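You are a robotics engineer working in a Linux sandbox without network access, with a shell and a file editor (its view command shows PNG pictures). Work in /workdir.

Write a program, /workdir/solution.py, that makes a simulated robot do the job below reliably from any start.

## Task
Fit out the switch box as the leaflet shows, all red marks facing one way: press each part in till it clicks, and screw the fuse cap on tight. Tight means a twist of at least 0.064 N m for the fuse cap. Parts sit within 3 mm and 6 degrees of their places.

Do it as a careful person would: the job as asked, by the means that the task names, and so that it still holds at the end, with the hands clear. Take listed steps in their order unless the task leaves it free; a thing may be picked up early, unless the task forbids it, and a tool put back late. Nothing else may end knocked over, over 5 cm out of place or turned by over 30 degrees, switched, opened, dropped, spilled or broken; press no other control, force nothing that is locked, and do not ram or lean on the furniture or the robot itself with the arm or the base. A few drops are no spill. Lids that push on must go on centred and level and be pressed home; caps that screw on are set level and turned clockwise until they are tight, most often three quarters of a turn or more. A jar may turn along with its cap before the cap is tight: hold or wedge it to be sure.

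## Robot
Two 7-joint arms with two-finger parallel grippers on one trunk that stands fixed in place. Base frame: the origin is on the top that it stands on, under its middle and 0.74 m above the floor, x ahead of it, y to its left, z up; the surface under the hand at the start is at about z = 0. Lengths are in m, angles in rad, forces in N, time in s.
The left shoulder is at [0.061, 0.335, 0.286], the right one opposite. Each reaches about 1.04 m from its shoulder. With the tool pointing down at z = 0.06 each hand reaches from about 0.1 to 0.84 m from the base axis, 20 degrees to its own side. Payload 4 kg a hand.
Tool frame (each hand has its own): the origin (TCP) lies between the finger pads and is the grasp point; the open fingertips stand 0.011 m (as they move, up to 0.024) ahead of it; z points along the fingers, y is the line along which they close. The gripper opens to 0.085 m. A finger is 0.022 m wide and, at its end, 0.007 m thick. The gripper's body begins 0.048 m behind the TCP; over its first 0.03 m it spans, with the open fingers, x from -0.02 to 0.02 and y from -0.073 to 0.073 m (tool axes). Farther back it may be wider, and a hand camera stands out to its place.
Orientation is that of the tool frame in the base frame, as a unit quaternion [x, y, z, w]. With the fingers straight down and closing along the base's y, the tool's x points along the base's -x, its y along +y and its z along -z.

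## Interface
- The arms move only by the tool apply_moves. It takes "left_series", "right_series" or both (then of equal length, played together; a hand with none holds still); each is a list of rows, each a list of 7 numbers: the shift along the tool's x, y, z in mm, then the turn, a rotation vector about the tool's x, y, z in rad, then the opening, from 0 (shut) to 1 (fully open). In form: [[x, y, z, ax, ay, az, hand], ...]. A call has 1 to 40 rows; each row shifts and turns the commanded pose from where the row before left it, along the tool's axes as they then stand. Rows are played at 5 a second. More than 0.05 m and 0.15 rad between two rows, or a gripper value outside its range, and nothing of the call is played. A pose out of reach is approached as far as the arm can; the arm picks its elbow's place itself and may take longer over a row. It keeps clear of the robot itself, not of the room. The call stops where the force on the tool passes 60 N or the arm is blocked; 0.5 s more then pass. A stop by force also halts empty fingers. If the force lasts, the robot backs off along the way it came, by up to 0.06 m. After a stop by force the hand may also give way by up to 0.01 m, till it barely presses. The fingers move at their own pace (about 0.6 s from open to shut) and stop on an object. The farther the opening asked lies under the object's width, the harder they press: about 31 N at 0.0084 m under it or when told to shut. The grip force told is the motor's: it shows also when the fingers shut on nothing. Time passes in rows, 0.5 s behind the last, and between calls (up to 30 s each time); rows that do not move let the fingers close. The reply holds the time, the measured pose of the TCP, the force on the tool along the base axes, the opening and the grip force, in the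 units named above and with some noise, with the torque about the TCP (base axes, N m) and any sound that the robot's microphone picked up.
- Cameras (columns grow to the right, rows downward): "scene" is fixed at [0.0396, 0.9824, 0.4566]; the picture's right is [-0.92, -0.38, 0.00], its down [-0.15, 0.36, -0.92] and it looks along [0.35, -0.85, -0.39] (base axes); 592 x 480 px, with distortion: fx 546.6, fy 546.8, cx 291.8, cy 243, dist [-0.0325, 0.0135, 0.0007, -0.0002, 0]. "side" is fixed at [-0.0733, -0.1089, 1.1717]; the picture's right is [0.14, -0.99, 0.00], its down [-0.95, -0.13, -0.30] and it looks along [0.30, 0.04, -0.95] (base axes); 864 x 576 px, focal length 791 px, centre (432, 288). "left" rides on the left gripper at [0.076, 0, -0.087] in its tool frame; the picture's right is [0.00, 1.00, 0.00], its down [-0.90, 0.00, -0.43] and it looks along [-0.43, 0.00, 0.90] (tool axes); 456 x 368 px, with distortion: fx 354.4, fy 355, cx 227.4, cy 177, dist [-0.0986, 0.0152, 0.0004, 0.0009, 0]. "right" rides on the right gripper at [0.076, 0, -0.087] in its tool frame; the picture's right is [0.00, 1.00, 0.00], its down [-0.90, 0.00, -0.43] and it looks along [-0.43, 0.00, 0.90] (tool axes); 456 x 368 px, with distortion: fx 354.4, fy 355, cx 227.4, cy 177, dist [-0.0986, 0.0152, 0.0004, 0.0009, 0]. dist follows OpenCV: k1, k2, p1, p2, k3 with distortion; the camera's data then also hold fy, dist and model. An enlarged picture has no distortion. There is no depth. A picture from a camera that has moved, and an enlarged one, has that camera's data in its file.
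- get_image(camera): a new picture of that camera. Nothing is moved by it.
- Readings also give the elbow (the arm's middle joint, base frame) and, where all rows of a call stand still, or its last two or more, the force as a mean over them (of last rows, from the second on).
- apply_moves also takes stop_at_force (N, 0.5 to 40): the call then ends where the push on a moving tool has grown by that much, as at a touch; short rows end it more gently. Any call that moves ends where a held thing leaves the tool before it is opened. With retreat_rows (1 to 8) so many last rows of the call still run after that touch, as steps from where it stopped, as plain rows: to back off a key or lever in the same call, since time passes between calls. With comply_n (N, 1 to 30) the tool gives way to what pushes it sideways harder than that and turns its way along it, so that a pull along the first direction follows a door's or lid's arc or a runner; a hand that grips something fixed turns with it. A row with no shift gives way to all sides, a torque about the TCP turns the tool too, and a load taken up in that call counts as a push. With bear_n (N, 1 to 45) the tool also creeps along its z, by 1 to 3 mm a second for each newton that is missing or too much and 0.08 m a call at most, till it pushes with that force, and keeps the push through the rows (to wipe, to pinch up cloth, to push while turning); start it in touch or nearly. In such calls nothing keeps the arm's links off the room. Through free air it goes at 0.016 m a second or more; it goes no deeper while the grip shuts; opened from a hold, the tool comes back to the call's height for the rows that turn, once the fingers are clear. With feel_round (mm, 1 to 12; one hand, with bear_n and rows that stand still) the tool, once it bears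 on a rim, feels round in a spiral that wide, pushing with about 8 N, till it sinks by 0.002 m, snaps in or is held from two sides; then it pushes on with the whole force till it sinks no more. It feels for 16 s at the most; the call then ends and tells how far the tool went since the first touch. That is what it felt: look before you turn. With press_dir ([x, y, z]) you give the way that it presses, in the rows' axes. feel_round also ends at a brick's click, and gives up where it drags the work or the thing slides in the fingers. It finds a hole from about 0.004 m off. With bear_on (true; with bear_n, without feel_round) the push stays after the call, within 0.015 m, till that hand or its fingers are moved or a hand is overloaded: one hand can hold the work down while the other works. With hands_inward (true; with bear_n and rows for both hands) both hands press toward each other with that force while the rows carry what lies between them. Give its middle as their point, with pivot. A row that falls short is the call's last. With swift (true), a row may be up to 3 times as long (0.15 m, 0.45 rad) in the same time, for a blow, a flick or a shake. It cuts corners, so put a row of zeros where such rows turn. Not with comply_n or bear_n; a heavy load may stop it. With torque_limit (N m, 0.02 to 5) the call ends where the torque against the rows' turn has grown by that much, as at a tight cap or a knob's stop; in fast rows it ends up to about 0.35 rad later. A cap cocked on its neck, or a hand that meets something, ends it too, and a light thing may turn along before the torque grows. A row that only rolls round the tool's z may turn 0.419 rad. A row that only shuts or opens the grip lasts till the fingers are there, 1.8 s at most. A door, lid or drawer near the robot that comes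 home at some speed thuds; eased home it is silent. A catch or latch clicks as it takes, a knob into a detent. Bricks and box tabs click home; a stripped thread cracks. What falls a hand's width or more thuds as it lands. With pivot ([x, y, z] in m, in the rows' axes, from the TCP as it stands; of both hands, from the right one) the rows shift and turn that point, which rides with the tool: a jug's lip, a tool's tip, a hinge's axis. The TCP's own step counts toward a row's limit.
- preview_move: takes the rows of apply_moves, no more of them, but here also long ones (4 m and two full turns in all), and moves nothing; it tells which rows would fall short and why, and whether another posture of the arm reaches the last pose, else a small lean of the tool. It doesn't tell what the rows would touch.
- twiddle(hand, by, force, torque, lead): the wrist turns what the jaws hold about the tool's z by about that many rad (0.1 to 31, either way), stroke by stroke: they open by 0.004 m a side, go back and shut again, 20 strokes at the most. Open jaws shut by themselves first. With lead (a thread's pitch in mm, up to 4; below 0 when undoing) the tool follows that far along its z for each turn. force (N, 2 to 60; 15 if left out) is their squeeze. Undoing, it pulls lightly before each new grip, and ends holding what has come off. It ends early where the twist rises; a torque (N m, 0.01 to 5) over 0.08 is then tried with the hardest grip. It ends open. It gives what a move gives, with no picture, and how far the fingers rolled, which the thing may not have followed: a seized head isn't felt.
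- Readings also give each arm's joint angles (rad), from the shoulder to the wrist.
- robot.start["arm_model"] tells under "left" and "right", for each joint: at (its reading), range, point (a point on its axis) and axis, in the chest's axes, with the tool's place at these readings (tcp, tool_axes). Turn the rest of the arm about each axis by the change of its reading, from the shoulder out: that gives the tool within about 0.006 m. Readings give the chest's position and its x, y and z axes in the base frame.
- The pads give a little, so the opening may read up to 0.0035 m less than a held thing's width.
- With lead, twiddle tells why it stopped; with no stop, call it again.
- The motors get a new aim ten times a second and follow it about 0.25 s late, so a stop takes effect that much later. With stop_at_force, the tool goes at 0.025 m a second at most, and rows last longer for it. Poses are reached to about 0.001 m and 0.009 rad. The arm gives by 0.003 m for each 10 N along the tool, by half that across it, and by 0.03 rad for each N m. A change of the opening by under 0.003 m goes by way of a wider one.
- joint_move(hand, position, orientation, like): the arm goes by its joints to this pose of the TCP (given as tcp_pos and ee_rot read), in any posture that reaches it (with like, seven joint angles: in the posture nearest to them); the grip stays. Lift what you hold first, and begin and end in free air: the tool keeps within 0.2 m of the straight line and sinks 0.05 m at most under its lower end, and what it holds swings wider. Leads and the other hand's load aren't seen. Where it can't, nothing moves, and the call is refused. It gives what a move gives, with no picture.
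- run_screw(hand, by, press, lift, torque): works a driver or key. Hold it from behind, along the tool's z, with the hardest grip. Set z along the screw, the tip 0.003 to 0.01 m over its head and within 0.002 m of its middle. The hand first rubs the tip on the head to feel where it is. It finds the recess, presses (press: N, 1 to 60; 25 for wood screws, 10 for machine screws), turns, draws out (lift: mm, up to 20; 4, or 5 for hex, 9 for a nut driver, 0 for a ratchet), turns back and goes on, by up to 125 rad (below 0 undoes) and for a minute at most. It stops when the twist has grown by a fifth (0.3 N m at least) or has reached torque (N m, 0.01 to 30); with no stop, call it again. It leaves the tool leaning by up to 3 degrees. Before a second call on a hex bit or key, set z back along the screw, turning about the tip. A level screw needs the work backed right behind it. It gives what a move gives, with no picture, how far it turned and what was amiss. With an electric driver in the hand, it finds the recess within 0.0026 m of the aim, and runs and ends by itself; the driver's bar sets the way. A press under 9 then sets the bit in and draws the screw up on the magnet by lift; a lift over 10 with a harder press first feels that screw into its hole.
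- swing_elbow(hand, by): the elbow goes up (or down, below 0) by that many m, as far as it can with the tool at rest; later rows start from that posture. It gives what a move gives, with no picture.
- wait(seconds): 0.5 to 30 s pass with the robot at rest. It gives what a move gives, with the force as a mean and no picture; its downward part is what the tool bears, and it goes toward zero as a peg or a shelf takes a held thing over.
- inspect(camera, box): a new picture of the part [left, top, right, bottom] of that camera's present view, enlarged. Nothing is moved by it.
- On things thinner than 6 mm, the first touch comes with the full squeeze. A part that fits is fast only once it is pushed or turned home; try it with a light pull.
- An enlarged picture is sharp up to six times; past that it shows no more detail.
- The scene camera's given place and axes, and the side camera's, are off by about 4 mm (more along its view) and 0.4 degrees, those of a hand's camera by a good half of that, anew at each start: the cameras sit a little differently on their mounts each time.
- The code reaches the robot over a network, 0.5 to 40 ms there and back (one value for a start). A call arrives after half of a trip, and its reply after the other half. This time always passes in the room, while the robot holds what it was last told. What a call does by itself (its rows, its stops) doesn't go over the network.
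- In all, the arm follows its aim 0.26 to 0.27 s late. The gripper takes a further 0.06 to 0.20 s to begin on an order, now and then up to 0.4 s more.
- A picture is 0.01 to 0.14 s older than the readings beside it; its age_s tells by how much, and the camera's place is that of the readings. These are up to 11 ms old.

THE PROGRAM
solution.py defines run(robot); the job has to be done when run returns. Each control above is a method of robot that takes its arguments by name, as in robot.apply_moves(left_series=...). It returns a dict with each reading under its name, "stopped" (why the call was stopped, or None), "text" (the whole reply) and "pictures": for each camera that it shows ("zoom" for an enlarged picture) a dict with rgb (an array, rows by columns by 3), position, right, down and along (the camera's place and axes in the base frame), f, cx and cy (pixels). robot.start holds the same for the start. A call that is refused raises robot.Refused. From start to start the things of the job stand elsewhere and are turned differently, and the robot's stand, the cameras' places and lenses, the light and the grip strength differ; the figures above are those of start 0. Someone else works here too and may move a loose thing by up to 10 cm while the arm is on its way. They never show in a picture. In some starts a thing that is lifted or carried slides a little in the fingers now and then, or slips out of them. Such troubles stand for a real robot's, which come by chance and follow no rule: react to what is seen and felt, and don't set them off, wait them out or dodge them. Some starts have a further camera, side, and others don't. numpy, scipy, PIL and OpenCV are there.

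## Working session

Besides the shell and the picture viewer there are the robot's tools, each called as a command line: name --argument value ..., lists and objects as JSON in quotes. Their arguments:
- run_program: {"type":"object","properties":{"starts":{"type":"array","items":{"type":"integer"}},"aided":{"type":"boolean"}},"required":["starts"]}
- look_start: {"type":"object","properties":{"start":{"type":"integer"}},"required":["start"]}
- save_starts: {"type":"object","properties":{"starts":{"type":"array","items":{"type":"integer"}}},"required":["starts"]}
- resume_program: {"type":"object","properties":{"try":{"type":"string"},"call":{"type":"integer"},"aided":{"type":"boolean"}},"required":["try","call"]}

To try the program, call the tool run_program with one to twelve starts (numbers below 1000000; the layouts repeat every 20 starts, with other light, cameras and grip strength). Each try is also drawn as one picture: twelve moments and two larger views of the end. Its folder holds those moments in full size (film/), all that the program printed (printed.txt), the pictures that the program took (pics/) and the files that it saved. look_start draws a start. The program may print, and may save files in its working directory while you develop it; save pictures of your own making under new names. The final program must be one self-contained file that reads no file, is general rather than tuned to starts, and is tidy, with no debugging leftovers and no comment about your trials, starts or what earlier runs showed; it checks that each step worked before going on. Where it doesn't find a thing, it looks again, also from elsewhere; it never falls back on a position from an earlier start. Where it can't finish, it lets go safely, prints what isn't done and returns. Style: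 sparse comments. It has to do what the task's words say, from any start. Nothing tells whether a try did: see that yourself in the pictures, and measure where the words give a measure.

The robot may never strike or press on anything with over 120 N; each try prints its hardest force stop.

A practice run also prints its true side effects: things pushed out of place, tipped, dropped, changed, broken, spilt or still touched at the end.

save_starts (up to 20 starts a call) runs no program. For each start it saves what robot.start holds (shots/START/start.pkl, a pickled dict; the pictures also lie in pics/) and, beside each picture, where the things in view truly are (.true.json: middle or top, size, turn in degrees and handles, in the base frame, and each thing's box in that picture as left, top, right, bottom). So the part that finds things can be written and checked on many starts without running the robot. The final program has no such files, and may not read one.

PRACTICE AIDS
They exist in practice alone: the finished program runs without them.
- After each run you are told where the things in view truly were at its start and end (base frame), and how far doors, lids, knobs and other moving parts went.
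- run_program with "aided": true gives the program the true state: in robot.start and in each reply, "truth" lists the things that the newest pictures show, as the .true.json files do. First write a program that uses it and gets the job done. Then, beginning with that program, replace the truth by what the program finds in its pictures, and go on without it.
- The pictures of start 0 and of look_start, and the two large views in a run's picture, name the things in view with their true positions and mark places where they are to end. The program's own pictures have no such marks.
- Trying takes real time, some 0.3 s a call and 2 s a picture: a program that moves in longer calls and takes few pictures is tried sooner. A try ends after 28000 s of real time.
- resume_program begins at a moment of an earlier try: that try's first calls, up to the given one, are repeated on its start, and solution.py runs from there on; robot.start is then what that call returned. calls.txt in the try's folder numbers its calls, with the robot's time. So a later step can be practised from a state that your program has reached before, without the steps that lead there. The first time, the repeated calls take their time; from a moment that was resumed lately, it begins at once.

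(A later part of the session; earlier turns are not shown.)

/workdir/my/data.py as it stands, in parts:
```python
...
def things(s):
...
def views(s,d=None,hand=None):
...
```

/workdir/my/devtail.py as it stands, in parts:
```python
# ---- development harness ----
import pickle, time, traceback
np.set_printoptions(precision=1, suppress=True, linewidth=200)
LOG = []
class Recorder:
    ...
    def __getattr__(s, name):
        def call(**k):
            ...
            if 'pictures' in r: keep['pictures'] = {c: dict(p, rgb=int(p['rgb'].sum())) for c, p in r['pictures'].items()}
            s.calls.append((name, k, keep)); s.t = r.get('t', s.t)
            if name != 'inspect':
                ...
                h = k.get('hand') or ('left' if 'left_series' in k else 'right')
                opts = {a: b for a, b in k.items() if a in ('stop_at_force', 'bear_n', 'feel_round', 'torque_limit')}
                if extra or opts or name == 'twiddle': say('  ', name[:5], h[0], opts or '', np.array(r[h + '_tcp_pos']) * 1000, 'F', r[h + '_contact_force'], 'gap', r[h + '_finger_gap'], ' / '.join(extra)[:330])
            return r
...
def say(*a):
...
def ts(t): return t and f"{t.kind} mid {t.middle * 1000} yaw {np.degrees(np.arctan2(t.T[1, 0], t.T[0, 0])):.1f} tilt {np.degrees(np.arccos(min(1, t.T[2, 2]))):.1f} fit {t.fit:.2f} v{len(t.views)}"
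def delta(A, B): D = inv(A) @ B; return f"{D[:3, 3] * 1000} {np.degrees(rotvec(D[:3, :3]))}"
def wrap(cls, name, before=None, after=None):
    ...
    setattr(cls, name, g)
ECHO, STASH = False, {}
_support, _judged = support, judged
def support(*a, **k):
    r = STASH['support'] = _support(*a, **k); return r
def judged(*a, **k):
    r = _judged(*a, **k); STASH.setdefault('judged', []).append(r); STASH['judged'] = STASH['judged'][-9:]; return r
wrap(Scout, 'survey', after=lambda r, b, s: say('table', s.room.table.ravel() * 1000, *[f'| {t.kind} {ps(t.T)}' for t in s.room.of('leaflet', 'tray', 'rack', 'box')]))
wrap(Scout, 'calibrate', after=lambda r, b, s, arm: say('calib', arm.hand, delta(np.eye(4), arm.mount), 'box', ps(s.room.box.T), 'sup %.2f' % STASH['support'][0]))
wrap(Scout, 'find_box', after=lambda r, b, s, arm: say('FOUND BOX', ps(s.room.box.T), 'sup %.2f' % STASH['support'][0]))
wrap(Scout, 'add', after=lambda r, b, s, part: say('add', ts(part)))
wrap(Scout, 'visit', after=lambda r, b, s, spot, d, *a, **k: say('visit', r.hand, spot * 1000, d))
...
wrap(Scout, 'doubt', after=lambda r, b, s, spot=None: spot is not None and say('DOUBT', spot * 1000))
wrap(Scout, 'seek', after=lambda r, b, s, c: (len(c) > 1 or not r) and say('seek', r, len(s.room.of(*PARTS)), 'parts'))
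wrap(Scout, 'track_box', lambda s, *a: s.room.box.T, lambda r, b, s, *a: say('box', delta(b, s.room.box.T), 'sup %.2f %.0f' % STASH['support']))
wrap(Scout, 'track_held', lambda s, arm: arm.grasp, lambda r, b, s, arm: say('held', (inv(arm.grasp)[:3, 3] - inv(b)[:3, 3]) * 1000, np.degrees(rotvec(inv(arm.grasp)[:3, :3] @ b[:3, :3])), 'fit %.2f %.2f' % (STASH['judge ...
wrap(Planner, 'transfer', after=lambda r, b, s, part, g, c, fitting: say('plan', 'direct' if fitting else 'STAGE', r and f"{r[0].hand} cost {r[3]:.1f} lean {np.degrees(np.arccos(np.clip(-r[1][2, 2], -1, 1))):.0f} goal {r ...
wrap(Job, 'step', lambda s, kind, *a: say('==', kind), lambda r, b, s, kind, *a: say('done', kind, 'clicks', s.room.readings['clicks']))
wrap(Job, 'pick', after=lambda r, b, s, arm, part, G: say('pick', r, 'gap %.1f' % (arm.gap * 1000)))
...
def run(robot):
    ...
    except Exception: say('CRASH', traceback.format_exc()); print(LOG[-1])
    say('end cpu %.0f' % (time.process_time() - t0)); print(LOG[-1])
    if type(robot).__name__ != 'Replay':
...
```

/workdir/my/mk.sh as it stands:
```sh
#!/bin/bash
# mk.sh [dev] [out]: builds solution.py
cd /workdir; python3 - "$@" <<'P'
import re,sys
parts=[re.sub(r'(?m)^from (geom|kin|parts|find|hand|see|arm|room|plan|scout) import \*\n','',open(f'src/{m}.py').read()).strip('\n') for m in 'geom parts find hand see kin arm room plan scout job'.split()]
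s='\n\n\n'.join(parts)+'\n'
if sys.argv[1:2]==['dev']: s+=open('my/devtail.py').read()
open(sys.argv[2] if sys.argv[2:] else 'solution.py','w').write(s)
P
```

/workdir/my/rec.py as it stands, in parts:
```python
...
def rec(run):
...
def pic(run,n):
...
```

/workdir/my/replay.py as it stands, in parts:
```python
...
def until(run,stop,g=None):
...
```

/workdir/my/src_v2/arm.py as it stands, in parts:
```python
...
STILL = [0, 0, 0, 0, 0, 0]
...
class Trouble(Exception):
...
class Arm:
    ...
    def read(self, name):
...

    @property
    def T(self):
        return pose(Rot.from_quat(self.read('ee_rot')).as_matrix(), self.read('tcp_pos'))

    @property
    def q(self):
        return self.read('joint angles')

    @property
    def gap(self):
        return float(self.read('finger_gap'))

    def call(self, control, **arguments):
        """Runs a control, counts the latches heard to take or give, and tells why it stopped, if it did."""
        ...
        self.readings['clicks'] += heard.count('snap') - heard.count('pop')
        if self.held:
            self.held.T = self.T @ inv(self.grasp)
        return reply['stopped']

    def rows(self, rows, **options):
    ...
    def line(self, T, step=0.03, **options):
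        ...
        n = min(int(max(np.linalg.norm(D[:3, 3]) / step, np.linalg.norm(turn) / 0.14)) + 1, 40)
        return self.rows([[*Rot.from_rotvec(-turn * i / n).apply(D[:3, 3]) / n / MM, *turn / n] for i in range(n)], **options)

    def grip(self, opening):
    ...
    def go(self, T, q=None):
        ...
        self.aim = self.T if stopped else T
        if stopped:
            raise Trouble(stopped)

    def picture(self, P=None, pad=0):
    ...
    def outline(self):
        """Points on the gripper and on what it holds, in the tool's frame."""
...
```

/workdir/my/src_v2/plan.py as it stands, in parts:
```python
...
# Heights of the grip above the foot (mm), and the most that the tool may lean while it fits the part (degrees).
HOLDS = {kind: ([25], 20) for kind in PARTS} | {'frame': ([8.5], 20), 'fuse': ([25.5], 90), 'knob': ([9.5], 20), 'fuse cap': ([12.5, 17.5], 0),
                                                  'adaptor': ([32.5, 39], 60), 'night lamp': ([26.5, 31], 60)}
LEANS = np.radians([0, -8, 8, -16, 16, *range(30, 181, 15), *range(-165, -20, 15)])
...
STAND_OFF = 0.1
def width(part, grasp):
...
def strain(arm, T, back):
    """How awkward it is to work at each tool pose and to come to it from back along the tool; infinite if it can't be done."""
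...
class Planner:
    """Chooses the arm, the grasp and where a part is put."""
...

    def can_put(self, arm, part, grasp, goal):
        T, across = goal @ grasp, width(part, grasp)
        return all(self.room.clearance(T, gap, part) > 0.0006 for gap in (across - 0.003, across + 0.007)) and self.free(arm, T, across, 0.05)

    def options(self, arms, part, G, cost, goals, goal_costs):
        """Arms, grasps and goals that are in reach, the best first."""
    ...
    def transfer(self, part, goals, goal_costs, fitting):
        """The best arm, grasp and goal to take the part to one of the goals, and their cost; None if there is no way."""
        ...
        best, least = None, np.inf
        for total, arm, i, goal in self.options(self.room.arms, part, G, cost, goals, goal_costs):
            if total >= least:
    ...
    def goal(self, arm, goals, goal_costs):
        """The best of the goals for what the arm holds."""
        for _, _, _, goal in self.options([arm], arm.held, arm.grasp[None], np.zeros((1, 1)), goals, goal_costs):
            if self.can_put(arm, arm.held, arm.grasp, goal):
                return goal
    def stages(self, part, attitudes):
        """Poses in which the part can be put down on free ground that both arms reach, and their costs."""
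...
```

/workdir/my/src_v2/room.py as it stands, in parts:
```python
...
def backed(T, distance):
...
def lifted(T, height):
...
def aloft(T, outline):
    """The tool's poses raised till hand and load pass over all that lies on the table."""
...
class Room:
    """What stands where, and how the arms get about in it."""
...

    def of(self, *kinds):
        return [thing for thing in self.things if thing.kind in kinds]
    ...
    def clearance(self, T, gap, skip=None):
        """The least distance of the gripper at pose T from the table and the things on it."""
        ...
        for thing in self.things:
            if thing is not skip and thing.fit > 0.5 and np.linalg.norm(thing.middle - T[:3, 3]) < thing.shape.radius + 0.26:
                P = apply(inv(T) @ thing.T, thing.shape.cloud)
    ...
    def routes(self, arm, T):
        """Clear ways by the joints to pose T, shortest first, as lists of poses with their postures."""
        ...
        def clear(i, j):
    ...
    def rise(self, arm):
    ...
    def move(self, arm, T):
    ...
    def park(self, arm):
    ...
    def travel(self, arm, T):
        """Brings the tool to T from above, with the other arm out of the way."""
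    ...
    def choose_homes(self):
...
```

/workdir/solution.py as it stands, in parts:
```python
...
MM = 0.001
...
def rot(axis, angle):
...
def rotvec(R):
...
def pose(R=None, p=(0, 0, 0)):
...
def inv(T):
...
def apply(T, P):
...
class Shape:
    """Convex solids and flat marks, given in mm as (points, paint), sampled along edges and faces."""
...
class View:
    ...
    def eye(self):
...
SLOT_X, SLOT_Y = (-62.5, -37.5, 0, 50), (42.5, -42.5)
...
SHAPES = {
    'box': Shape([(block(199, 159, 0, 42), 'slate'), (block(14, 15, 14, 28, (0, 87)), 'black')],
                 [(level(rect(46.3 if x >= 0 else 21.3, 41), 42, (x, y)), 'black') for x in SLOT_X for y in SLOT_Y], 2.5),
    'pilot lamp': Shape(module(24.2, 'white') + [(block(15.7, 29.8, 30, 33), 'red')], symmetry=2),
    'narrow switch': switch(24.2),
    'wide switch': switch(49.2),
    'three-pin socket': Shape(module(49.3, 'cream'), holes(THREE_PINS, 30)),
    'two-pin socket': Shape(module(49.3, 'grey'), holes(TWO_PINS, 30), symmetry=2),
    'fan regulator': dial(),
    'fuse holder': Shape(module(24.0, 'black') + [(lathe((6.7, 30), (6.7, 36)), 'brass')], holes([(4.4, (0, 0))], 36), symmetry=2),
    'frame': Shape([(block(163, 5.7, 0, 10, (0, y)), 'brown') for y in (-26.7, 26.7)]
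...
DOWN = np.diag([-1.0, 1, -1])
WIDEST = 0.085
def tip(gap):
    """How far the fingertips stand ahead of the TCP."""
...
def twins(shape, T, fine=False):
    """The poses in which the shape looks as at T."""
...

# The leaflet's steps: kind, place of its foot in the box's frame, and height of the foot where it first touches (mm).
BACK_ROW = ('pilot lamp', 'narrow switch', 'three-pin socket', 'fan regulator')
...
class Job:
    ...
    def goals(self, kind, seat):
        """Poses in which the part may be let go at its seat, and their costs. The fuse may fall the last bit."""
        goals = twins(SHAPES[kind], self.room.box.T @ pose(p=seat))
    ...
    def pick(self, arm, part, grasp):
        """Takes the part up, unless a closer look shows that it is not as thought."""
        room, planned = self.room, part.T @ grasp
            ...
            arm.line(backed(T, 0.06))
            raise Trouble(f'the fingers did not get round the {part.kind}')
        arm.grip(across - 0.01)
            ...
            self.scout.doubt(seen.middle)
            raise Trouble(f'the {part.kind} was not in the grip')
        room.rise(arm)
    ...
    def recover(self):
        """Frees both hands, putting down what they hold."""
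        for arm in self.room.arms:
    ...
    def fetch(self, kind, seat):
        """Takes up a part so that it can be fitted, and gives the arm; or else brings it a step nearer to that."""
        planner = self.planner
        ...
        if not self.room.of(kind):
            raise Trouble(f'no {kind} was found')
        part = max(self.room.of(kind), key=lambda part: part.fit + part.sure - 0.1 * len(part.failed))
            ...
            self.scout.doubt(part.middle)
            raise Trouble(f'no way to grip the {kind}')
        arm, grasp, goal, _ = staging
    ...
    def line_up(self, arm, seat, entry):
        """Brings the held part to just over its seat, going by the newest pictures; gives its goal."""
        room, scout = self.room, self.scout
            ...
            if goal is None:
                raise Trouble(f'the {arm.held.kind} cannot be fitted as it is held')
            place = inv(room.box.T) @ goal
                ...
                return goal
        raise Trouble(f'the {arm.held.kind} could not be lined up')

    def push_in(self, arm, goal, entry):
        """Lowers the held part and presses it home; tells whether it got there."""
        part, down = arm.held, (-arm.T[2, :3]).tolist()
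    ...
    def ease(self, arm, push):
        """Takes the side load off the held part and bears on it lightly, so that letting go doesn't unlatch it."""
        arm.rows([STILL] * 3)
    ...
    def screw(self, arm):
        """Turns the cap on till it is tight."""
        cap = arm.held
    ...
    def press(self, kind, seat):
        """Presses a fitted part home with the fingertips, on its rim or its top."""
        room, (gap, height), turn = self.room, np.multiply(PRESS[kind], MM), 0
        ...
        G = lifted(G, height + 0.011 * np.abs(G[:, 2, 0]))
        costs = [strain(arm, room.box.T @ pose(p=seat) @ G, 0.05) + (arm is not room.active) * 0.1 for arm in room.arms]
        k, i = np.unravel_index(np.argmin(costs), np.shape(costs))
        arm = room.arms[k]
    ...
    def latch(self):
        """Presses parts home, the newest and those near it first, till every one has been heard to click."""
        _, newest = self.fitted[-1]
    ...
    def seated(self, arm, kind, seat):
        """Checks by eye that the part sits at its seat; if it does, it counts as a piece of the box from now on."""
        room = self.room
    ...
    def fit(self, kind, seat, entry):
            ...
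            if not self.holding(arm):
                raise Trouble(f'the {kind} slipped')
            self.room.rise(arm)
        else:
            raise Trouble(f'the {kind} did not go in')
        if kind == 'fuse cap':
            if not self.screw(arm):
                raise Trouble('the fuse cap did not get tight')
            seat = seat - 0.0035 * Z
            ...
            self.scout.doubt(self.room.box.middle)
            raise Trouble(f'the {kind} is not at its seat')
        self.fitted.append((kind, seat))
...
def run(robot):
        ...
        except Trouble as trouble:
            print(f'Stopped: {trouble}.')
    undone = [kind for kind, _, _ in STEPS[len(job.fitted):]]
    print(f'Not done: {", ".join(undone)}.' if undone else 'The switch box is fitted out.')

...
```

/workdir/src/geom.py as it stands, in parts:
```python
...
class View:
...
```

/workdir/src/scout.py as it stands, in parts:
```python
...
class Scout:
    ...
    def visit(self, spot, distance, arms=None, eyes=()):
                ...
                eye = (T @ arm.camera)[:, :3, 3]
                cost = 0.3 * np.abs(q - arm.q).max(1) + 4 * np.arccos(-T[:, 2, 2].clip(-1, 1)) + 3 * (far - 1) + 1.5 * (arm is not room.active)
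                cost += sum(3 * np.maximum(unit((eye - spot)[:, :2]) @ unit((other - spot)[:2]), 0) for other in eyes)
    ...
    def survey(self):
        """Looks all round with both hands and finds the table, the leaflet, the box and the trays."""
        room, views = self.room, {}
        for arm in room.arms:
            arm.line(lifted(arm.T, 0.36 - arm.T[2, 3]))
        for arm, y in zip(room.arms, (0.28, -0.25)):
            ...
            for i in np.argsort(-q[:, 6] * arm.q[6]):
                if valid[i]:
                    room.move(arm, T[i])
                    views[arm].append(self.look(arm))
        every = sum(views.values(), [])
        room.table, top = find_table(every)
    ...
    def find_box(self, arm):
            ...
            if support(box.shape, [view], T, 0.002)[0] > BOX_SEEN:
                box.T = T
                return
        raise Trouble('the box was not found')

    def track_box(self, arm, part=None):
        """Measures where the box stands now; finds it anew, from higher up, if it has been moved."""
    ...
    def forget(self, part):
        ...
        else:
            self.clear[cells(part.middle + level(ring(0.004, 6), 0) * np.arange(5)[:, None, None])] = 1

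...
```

```bash
cd /workdir && python3 - <<'E'
def sub(f,a,b):
    s=open(f).read(); assert s.count(a)==1,(f,a,s.count(a)); open(f,'w').write(s.replace(a,b))
a='src/arm.py'
sub(a,'''    def call(self, control, **arguments):''','''    @property
    def span(self):
        """The width of the held part between the fingers."""
        return np.ptp(self.held.shape.corners @ self.grasp[:3, 1])

    @property
    def holding(self):
        return bool(self.held) and self.gap > max(self.span - 0.0055, 0.0012)

    def false_alarm(self, stopped):
        return 'left the tool' in (stopped or '') and (self.holding or not self.held)

    def call(self, control, **arguments):''')
sub(a,'''        return self.rows([[*Rot.from_rotvec(-turn * i / n).apply(D[:3, 3]) / n / MM, *turn / n] for i in range(n)], **options)
''','''        stopped = self.rows([[*Rot.from_rotvec(-turn * i / n).apply(D[:3, 3]) / n / MM, *turn / n] for i in range(n)], **options)
        return self.line(T, step, **options) if self.false_alarm(stopped) else stopped
''')
sub(a,'''        if stopped:
            raise Trouble(stopped)
''','''        if self.false_alarm(stopped):
            self.go(T, q)
        elif stopped:
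            raise Trouble(stopped)
''')
sub(a,"        if self.held:\n            self.held.T = self.T @ inv(self.grasp)\n","        if self.held:\n            self.held.T = self.T @ inv(self.grasp)\n")
r='src/room.py'
sub(r,"thing is not skip and thing.fit > 0.5 and","thing is not skip and thing.solid and")
sub(r,'''    def of(self, *kinds):''','''    @property
    def clicks(self):
        return self.readings['clicks']

    def of(self, *kinds):''')
p='src/plan.py'
sub(p,"HOLDS = {kind: ([25], 20) for kind in PARTS}","HOLDS = {kind: ([25.5], 20) for kind in PARTS}")
sub(p,'''        """The best of the goals for what the arm holds."""
        for _, _, _, goal in self.options([arm], arm.held, arm.grasp[None], np.zeros((1, 1)), goals, goal_costs):
            if self.can_put(arm, arm.held, arm.grasp, goal):''','''        """The best of the goals for what the arm holds. The fingers may touch down just short of it."""
        for _, _, _, goal in self.options([arm], arm.grasp[None], np.zeros((1, 1)), goals, goal_costs):
            if self.can_put(arm, arm.held, arm.grasp, lifted(goal, 0.002), -0.0005):''')
sub(p,"    def can_put(self, arm, part, grasp, goal):","    def can_put(self, arm, part, grasp, goal, least=0.0006):")
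sub(p,"self.room.clearance(T, gap, part) > 0.0006 for gap in","self.room.clearance(T, gap, part) > least for gap in")
sub(p,"def options(self, arms, part, G, cost, goals, goal_costs):","def options(self, arms, G, cost, goals, goal_costs):")
sub(p,"self.options(self.room.arms, part, G, cost, goals, goal_costs)","self.options(self.room.arms, G, cost, goals, goal_costs)")
s='src/scout.py'
sub(s,"+ 1.5 * (arm is not room.active)","+ (arm is not room.active)\n                cost += 5 * max(np.linalg.norm(spot[:2] - arm.chain.shoulder[:2]) - 0.55, 0)")
sub(s,"                box.T = T\n                return\n        raise Trouble('the box was not found')","                box.T = T\n                return self.room.choose_homes()\n        raise Trouble('the box was not found')")
sub(s,"def track_box(self, arm, part=None):","def track_box(self, arm):")
E
cat > src/job.py <<'E'
from scout import *

# The leaflet's steps: kind, place of its foot in the box's frame, and height of the foot where it first touches (mm).
BACK_ROW = ('pilot lamp', 'narrow switch', 'three-pin socket', 'fan regulator')
FRONT_ROW = ('fuse holder', 'narrow switch', 'two-pin socket', 'wide switch')
STEPS = [(kind, (x, y, 24), 42) for y, row in zip(SLOT_Y, (BACK_ROW, FRONT_ROW)) for x, kind in zip(SLOT_X, row)]
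STEPS += [('frame', (0, y, 42), 54) for y in SLOT_Y]
STEPS += [('fuse', (SLOT_X[0], SLOT_Y[1], 36), 60), ('knob', (SLOT_X[3], SLOT_Y[0], 54), 65), ('fuse cap', (SLOT_X[0], SLOT_Y[1], 58), 68),
          ('adaptor', (SLOT_X[2], SLOT_Y[0], 38.5), 54), ('night lamp', (SLOT_X[2], SLOT_Y[1], 38), 54)]
# Opening of the fingers, and height above the foot, at which the fingertips press a part home (mm).
PRESS = {kind: (37, 30) for kind in PARTS} | {'frame': (50, 10), 'fuse': (0, 31.7), 'knob': (0, 16.5), 'adaptor': (10, 48), 'night lamp': (0, 61)}
SILENT = ('fuse', 'fuse cap')
STIFFNESS = np.array([6700, 6700, 3300])
CAP_TWIST = 0.12
ATTEMPTS = 12


class Job:
    def __init__(self, robot):
        self.room = Room(robot)
        self.scout, self.planner = Scout(self.room), Planner(self.room)
        self.fitted = []

    def place(self, seat):
        return self.room.box.T @ pose(p=seat)

    def goals(self, kind, seat):
        """Poses in which the part may be let go at its seat, and their costs. The fuse may fall the last bit."""
        goals = twins(SHAPES[kind], self.place(seat))
        if kind == 'fuse':
            return np.r_[lifted(goals, 0.005), lifted(goals, 0.011)], np.repeat([0, 0.5], len(goals))
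        return goals, np.zeros(len(goals))

    def pick(self, arm, part, grasp):
        """Takes the part up, unless a closer look shows that it is not as thought."""
        room, planned = self.room, part.T @ grasp
        part.failed.append((arm, planned))
        room.rise(arm)
        arm.grip(WIDEST)
        room.travel(arm, backed(planned, STAND_OFF))
        seen = self.scout.examine(arm, part)
        self.scout.scan(arm)
        if seen not in room.things or not seen.sure:
            return False
        if seen.kind != part.kind or np.abs(seen.T - part.T)[:3].max(0) @ [1, 0, 1, 15] > 0.25:
            part.failed.pop()
            return False
        T, across = seen.T @ grasp, width(seen, grasp)
        opening, space = self.planner.opening(seen, grasp)
        if space < -0.0005:
            return False
        arm.grip(opening)
        arm.go(backed(T, 0.045))
        if arm.line(T, 0.005, stop_at_force=5) or np.linalg.norm(arm.T[:3, 3] - T[:3, 3]) > 0.003:
            arm.line(backed(T, 0.06))
            raise Trouble(f'the fingers did not get round the {part.kind}')
        arm.grip(across - 0.01)
        off = inv(arm.T) @ T
        arm.held, arm.grasp = seen, grasp @ inv(pose(rot(Y, rotvec(off[:3, :3])[1]), off[:3, 3] * (X + Z)))
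        room.things.remove(seen)
        if arm.gap > across + 0.002 or not arm.holding:
            self.let_go(arm, opening)
            self.scout.forget(seen)
            raise Trouble(f'the {part.kind} was not in the grip')
        room.rise(arm)
        return True

    def let_go(self, arm, opening):
        arm.held = None
        arm.grip(opening)
        arm.line(backed(arm.aim, 0.05), 0.015)
        self.room.rise(arm)

    def put_down(self, arm, goal):
        part = arm.held
        self.room.travel(arm, aloft(goal @ arm.grasp, arm.outline()))
        self.scout.track_held(arm)
        arm.go(lifted(goal, 0.012) @ arm.grasp)
        arm.line(lifted(goal, -0.004) @ arm.grasp, 0.001, stop_at_force=2.5)
        part.views = []
        self.room.things.append(part)
        self.let_go(arm, arm.span + 0.016)

    def recover(self):
        """Frees both hands, putting down what they hold."""
        for arm in self.room.arms:
            if arm.held and not arm.holding:
                self.scout.forget(arm.held)
                arm.held = None
            self.room.rise(arm)
            for attitude in (np.eye(3), arm.held.T[:3, :3]) if arm.held else ():
                goal = self.planner.goal(arm, *self.planner.stages(arm.held, attitude[None]))
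                if goal is not None:
                    self.put_down(arm, goal)
                    break

    def staging(self, part):
        """A plan to put the part down on free ground: upright if that can be done, else on its side."""
        for attitudes in (np.eye(3)[None], rot(np.array([X, -X, Y, -Y]), np.pi / 2)):
            plan = self.planner.transfer(part, *self.planner.stages(part, attitudes), False)
            if plan:
                return plan

    def fetch(self, kind, seat):
        """Takes up a part so that it can be fitted, and gives the arm; or else brings it a step nearer to that."""
        self.scout.seek(kind)
        if not self.room.of(kind):
            raise Trouble(f'no {kind} was found')
        part = max(self.room.of(kind), key=lambda part: part.fit + part.sure - 0.1 * len(part.failed))
        plan = self.planner.transfer(part, *self.goals(kind, seat), True)
        detour = None if plan and plan[3] < 3 else self.staging(part)
        if plan and (not detour or plan[3] < detour[3] + 1.5):
            return plan[0] if self.pick(plan[0], part, plan[1]) else None
        for thing in sorted(self.room.of(*PARTS), key=lambda thing: np.linalg.norm(thing.middle - part.middle)):
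            if thing is not part and thing.sure and np.linalg.norm(thing.middle - part.middle) < thing.shape.radius + 0.08:
                detour = self.staging(thing)
            if detour:
                arm, grasp, goal, _ = detour
                if self.pick(arm, thing, grasp):
                    self.put_down(arm, goal)
                return None
        self.scout.forget(part)
        raise Trouble(f'no way to grip the {kind}')

    def line_up(self, arm, seat, entry):
        """Brings the held part to just over its seat, going by the newest pictures; gives its goal."""
        room, scout = self.room, self.scout
        for _ in range(5):
            goal = self.planner.goal(arm, *self.goals(arm.held.kind, seat))
            if goal is None:
                raise Trouble(f'the {arm.held.kind} cannot be fitted as it is held')
            place = inv(room.box.T) @ goal
            room.travel(arm, aloft(goal @ arm.grasp, arm.outline()))
            for height in (0.008, 0.003):
                scout.track_held(arm)
                if not scout.track_box(arm):
                    break
                goal = room.box.T @ place
                if self.planner.goal(arm, goal[None], np.zeros(1)) is None:
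                    break
                arm.go(lifted(goal, entry + height - goal[2, 3]) @ arm.grasp)
            else:
                return goal
        raise Trouble(f'the {arm.held.kind} could not be lined up')

    def push_in(self, arm, goal, entry):
        """Lowers the held part and presses it home; tells whether it got there."""
        part, clicks = arm.held, self.room.clicks
        stopped = arm.line(goal @ arm.grasp, 0.0013, stop_at_force=5)
        caught = stopped and part.T[2, 3] > entry - 0.003
        for force in (8,) if part.kind in SILENT else (18, 25):
            if arm.holding and self.room.clicks <= clicks and (caught or part.kind != 'fuse'):
                arm.rows([STILL] * 6, bear_n=force, press_dir=(-arm.T[2, :3]).tolist(), **{'feel_round': 3} if caught else {})
                caught = part.T[2, 3] > goal[2, 3] + 0.003
        return arm.holding and (self.room.clicks > clicks or -0.004 < part.T[2, 3] - goal[2, 3] < 0.003)

    def ease(self, arm, push):
        """Takes the side load off the held part and bears on it lightly, so that letting go doesn't unlatch it."""
        arm.rows([STILL] * 3)
        load = (arm.read('contact_force') - push * Z) @ arm.T[:3, :3]
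        arm.rows([[*np.clip(load / STIFFNESS / MM, -2, 2), 0, 0, 0], STILL])

    def screw(self, arm):
        """Turns the cap on till it is tight."""
        axis, span = apply(inv(arm.grasp), arm.held.shape.middle), arm.span
        free_turn = arm.chain.range[6, 1] - 0.15 - arm.q[6] * arm.chain.sign[6]
        if free_turn > 0.2:
            arm.rows([[0, 0, 0, 0, 0, 0.2]] * min(int(free_turn / 0.2), 20), bear_n=4, pivot=axis.tolist(), torque_limit=0.15)
        centred = pose(arm.T[:3, :3], apply(arm.T, axis * (X + Y)))
        arm.held = None
        arm.grip(span + 0.008)
        arm.go(centred)
        for _ in range(4):
            stopped = arm.call('twiddle', hand=arm.hand, by=6.3, force=15, torque=CAP_TWIST, lead=2)
            arm.aim, arm.opening = arm.T, arm.gap
            if stopped:
                break
        self.let_go(arm, arm.opening)
        return 'torque' in (stopped or '')

    def press(self, kind, seat):
        """Presses a fitted part home with the fingertips, on its rim or its top."""
        room, (gap, height), turn = self.room, np.multiply(PRESS[kind], MM), 0
        if kind == 'three-pin socket' and 'adaptor' in dict(self.fitted):
            gap, turn = 0.0425, np.pi / 2
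        G = np.array([pose(rot(Z, turn + k * np.pi) @ rot(Y, lean) @ DOWN) @ pose(p=-tip(gap) * Z) for k in (0, 1) for lean in (0, 0.2, -0.2)])
        G = lifted(G, height + 0.011 * np.abs(G[:, 2, 0]))
        costs = [strain(arm, self.place(seat) @ G, 0.05) + (arm is not room.active) * 0.1 for arm in room.arms]
        k, i = np.unravel_index(np.argmin(costs), np.shape(costs))
        arm, clicks = room.arms[k], room.clicks
        arm.grip(gap)
        for _ in range(3):
            room.travel(arm, aloft(self.place(seat) @ G[i], arm.outline()))
            if self.scout.track_box(arm):
                T = self.place(seat) @ G[i]
                arm.go(lifted(T, 0.022))
                arm.line(lifted(T, -0.002), 0.0015, stop_at_force=4)
                for force in (4,) if kind == 'fuse' else (15, 30):
                    if room.clicks <= clicks:
                        arm.rows([STILL] * 5, bear_n=force, press_dir=(-T[2, :3]).tolist())
                return room.rise(arm)

    def latch(self):
        """Presses parts home, the newest and those near it first, till every one has been heard to click."""
        latching = [(kind, seat) for kind, seat in self.fitted if kind not in SILENT]
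        for kind, seat in sorted(latching, key=lambda fitted: np.linalg.norm((fitted[1] - self.fitted[-1][1]) * [1, 1, 0.1]))[:5]:
            if self.room.clicks < len(latching):
                self.press(kind, seat)
        if self.room.clicks < len(latching):
            print(f'A click was not heard at the {self.fitted[-1][0]}, though all near it was pressed home.')
        self.room.readings['clicks'] = len(latching)

    def seated(self, arm, kind, seat):
        """Checks by eye that the part sits at its seat; if it does, it counts as a piece of the box from now on."""
        box = self.room.box
        view = self.scout.look(arm, apply(self.place(seat), SHAPES[kind].corners), 0.01)
        seen = judged(kind, self.place(seat), [view], (0.001, 0.001, 0.002, 0.01, 0.01, 0.02))
        if seen.fit < 0.5:
            return False
        solids, marks = ([(points + seat / MM, paint) for points, paint in pieces] for pieces in (seen.shape.solids, seen.shape.marks))
        box.shape = Shape(box.shape.solids + solids, box.shape.marks + marks, 2)
        return True

    def fit(self, kind, seat, entry):
        room, arm = self.room, self.fetch(kind, seat)
        if not arm:
            return False
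        clicks = room.clicks
        for last in (False, False, True):
            if self.push_in(arm, self.line_up(arm, seat, entry), entry) and (last or kind in SILENT or room.clicks > clicks):
                break
            if not arm.holding:
                raise Trouble(f'the {kind} slipped')
            room.rise(arm)
            room.readings['clicks'] = clicks
        else:
            raise Trouble(f'the {kind} did not go in')
        if kind == 'fuse cap':
            if not self.screw(arm):
                raise Trouble('the fuse cap did not get tight')
            seat = seat - 0.0035 * Z
        else:
            self.ease(arm, 0 if kind == 'fuse' else 4)
            self.let_go(arm, arm.span + 0.007)
        if not self.seated(arm, kind, seat):
            self.scout.doubt(room.box.middle)
            raise Trouble(f'the {kind} is not at its seat')
        self.fitted.append((kind, seat))
        self.scout.wanted[kind] -= 1
        return True

    def persist(self, action, *arguments):
        """Tries an action till it no longer runs into trouble or asks to be done again."""
        for _ in range(ATTEMPTS):
            try:
                self.recover()
                if action(*arguments) is not False:
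                    return
            except Trouble as trouble:
                print(f'Trying again: {trouble}.')
        raise Trouble('too many tries')

    def work(self):
        self.persist(self.scout.survey)
        self.persist(self.scout.seek)
        for kind, seat, entry in STEPS:
            self.persist(self.fit, kind, np.array(seat) * MM, entry * MM)
            if kind == 'fuse':
                self.persist(self.press, *self.fitted[-1])
            self.persist(self.latch)

    def finish(self):
        self.recover()
        for arm in self.room.arms:
            self.room.park(arm)


def run(robot):
    job = Job(robot)
    for stage in (job.work, job.finish):
        try:
            stage()
        except Trouble as trouble:
            print(f'Stopped: {trouble}.')
    undone = [kind for kind, _, _ in STEPS[len(job.fitted):]]
    print(f'Not done: {", ".join(undone)}.' if undone else 'The switch box is fitted out.')
E
python3 - <<'E'
def sub(f,a,b):
    s=open(f).read(); assert s.count(a)==1,(f,a,s.count(a)); open(f,'w').write(s.replace(a,b))
s='/workdir/src/scout.py'
sub(s,"        room, views = self.room, {}\n","        room, views = self.room, {}\n        room.things = room.of('trunk', 'arm base')\n")
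sub(s,'''                if valid[i]:
                    room.move(arm, T[i])
                    views[arm].append(self.look(arm))
''','''                if valid[i] and next(room.routes(arm, T[i]), None):
                    room.move(arm, T[i])
                    views[arm].append(self.look(arm))
''')
d='/workdir/my/devtail.py'
sub(d,"wrap(Scout, 'add', after=lambda r, b, s, part: say('add', ts(part)))","wrap(Scout, 'make_out', after=lambda r, b, s, *a: say('see', ts(r), r and r.sure and 'SURE' or ''))")
sub(d,"wrap(Scout, 'seek', after=lambda r, b, s, c: (len(c) > 1 or not r) and say('seek', r, len(s.room.of(*PARTS)), 'parts'))","wrap(Scout, 'seek', after=lambda r, b, s, c=None: (not c or s.missing()) and say('seek', s.missing(), len(s.room.of(*PARTS)), 'parts'))")
sub(d,"wrap(Job, 'step', lambda s, kind, *a: say('==', kind), lambda r, b, s, kind, *a: say('done', kind, 'clicks', s.room.readings['clicks']))","wrap(Job, 'fit', lambda s, kind, *a: say('==', kind), lambda r, b, s, kind, *a: r and say('done', kind, 'clicks', s.room.readings['clicks']))")
sub(d,"STASH['judged'] = STASH['judged'][-9:]","STASH['judged'] = STASH['judged'][-10:]")
sub(d,"'fit %.2f %.2f' % (STASH['judged'][0].fit, max(t.fit for t in STASH['judged'][1:]))))","'fit %.2f %.2f %.2f' % (STASH['judged'][0].fit, max(t.fit for t in STASH['judged'][1:4]), max(t.fit for t in STASH['judged'][4:])), 'stay', delta(arm.T @ inv(b), STASH['judged'][0].T), 'true', true_off(arm.held)))")
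sub(d,"ECHO, STASH = False, {}\n",'''ECHO, STASH = False, {}
KIND = {'cartridge fuse': 'fuse', 'switch box': 'box', 'trim frame': 'frame', 'regulator knob': 'knob', 'three-pin adaptor': 'adaptor', 'plug-in night lamp': 'night lamp'}
def true_off(t):
    L = [x for x in REC.truth if KIND.get(x['name'], x['name'].replace(' module', '')) == t.kind]
    if not L: return '-'
    x = min(L, key=lambda x: np.linalg.norm(x['centre'] - t.middle))
    return f"{(x['centre'] - t.middle) @ t.T[:3, :3] * 1000} t{x.get('tilt')}"
''')
sub(d,"s.calls.append((name, k, keep)); s.t = r.get('t', s.t)","s.calls.append((name, k, keep)); s.t = r.get('t', s.t); s.truth = r.get('truth', [])")
sub(d,"    say('end cpu %.0f' % (time.process_time() - t0)); print(LOG[-1])","    say('end cpu %.0f rss %d' % (time.process_time() - t0, resource.getrusage(0).ru_maxrss / 1000)); print(LOG[-1])")
sub(d,"import pickle, time, traceback","import pickle, time, traceback, resource")
E
my/mk.sh dev && python3 -m pyflakes solution.py 2>&1 | head; export OMP_NUM_THREADS=1 OPENBLAS_NUM_THREADS=1; time python3 my/replay.py 021_start0 0 60 | cut -c1-250 | tail -12
```

```text
python3.13: No module named pyflakes
stopped: call 41: joint_move vs joint_move
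  24   56.4 visit right [359.5 -30.7  21. ] 0.42
  26   61.3 visit right [359.5 -30.7  21. ] 0.3
  28   65.9 visit right [359.5 -30.7  21. ] 0.42
  30   72.2 visit right [359.5 -30.7  21. ] 0.3
  31   72.2 calib right [0.3 1.2 0.2] [-0.1  0.  -0.2] box [353.8 -30.2  -0.1] yaw -91.8 tilt 0.0 sup 0.88
  33   83.8 visit left [361.3 -30.4  20.9] 0.42
  35   88.4 visit left [361.3 -30.4  20.9] 0.3
  37   93.1 visit left [361.3 -30.4  20.9] 0.42
  39  106.7 visit left [361.3 -30.4  20.9] 0.3
  40  106.7 calib left [ 0.5 -1.4 -1.8] [-0.1  0.  -0.2] box [353. -30.  -0.] yaw -91.9 tilt 0.0 sup 0.97
  40  106.7 table [ -52. -644.  744.  624.] | leaflet [534.9 -14.2  -0. ] yaw -89.9 tilt 0.0 | box [353. -30.  -0.] yaw -91.9 tilt 0.0 | tray [363.1 284.   -0. ] yaw 88.9 tilt 0.0 | tray [ 366.4 -308.6   -0.1] yaw 90.9 tilt 0.0 | rack [ 367.3 -313.2 
real	0m6.114s
user	0m5.604s
sys	0m0.361s
```

```bash
cd /workdir && python3 - <<'E'
def sub(f,a,b):
    s=open(f).read(); assert s.count(a)==1,(f,a,s.count(a)); open(f,'w').write(s.replace(a,b))
sub('src/scout.py',"self.clear[cells(part.middle + level(ring(0.004, 6), 0) * np.arange(5)[:, None, None])] = 1","self.clear[np.linalg.norm(GROUND - part.middle * (X + Y), axis=2) < 0.025] = 1")
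j='src/job.py'
sub(j,'''            if self.push_in(arm, self.line_up(arm, seat, entry), entry) and (last or kind in SILENT or room.clicks > clicks):
                break
            if not arm.holding:
                raise Trouble(f'the {kind} slipped')
            room.rise(arm)
            room.readings['clicks'] = clicks
''','''            home = self.push_in(arm, self.line_up(arm, seat, entry), entry)
            if home and (room.clicks > clicks or last or kind in SILENT + RIDERS):
                break
            if not arm.holding:
                raise Trouble(f'the {kind} slipped')
            room.rise(arm)
            if home:
                room.readings['clicks'] = clicks
''')
sub(j,"SILENT = ('fuse', 'fuse cap')\n","SILENT = ('fuse', 'fuse cap')\n# Parts that would unlatch their module if they were pulled out again.\nRIDERS = ('knob', 'adaptor', 'night lamp')\n")
E
my/mk.sh dev; export OMP_NUM_THREADS=1 OPENBLAS_NUM_THREADS=1
cat > my/t31.py <<'E'
# exercises the new scout code on recorded pictures
import sys,time,resource; sys.path.insert(0,'/workdir/my')
from replay import *
from rec import pic,rec
g,job=until('021_start0',40); globals().update({k:v for k,v in g.items() if k[0]!='_'}); g['ECHO']=True
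sc,room=job.scout,job.room; calls=rec('021_start0')[1]
print(sc.missing(),(sc.unknown()>0).sum(),(sc.unknown()*sc.odd>0).sum())
im=np.dstack([sc.clear*60,(sc.unknown()>0)*150,sc.unknown()*sc.odd*255]).astype(np.uint8); cv2.imwrite('/tmp/m.png',cv2.resize(im[::-1,::-1],None,fx=2,fy=2,interpolation=0))
def at(n):
    room.readings.update(calls[n-1][2]); arm=room.arms[calls[n-1][1]['camera']=='right']
    for a in room.arms: a.picture=lambda *x,a=a: View(pic('021_start0',n),a.mount)
    return arm
for n,p in ((84,(272,-378)),(82,(380,-271)),(686,(466,-270))):
    part=min(room.of(*PARTS),key=lambda t:np.linalg.norm(t.middle[:2]*1000-p)); t=time.time(); sc.examine(at(n),part); print(time.time()-t)
for n,kind,p in ((74,'night lamp',(224,-288)),(88,'knob',(464,-338)),(122,'knob',(205,-312)),(77,'knob',(489,364))):
    part=Thing(kind,pose(p=np.array([*p,4])*MM),0.5); room.things.append(part); t=time.time(); sc.examine(at(n),part); print(time.time()-t)
print(resource.getrusage(0).ru_maxrss/1000)
E
python3 my/t31.py
```

```text
stopped: end
['pilot lamp', 'narrow switch', 'three-pin socket', 'fan regulator', 'fuse holder', 'two-pin socket', 'wide switch', 'frame', 'fuse', 'knob', 'fuse cap', 'adaptor', 'night lamp'] 4380 1139
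  41  106.7 see fuse mid [ 269.2 -372.6   26.9] yaw -88.6 tilt 0.0 fit 0.83 v1 SURE
  41  106.7 examined fuse -> [-3.6 -4.2  7. ] [-0.  -0.   0.2]
2.006258726119995
  41  106.7 see frame mid [ 380.3 -271.    16. ] yaw -89.0 tilt 0.0 fit 0.83 v1 SURE
  41  106.7 examined frame -> [ 0.  -1.2  0. ] [-0.  -0.  -0.1]
0.2749600410461426
  41  106.7 see frame mid [ 465.9 -269.8   16. ] yaw -88.8 tilt 0.0 fit 0.87 v1 SURE
  41  106.7 examined frame -> [ 0.5 -0.5  0. ] [-0.  -0.   0.1]
0.3056333065032959
  41  106.7 see night lamp mid [ 223.7 -287.9   27.7] yaw 86.2 tilt 44.3 fit 0.68 v1 
  41  106.7 examined night lamp -> [21.  -1.9  1.9] [-36.6 -32.   82.2]
1.1170790195465088
  41  106.7 see knob mid [ 460.6 -333.7   19.2] yaw -90.3 tilt 0.0 fit 0.35 v1 
  41  106.7 examined knob -> GONE
1.0434937477111816
  41  106.7 see fuse holder mid [ 226.9 -307.5   24.7] yaw 164.6 tilt 85.5 fit 0.44 v1 
  41  106.7 examined knob -> GONE
1.045374870300293
  41  106.7 see fuse holder mid [490.5 361.7  22. ] yaw 29.0 tilt 0.0 fit 0.87 v1 SURE
  41  106.7 examined knob -> [ 1.5 -2.3 -0. ] [ 0. -0. 29.]
0.26077771186828613
381.304
```

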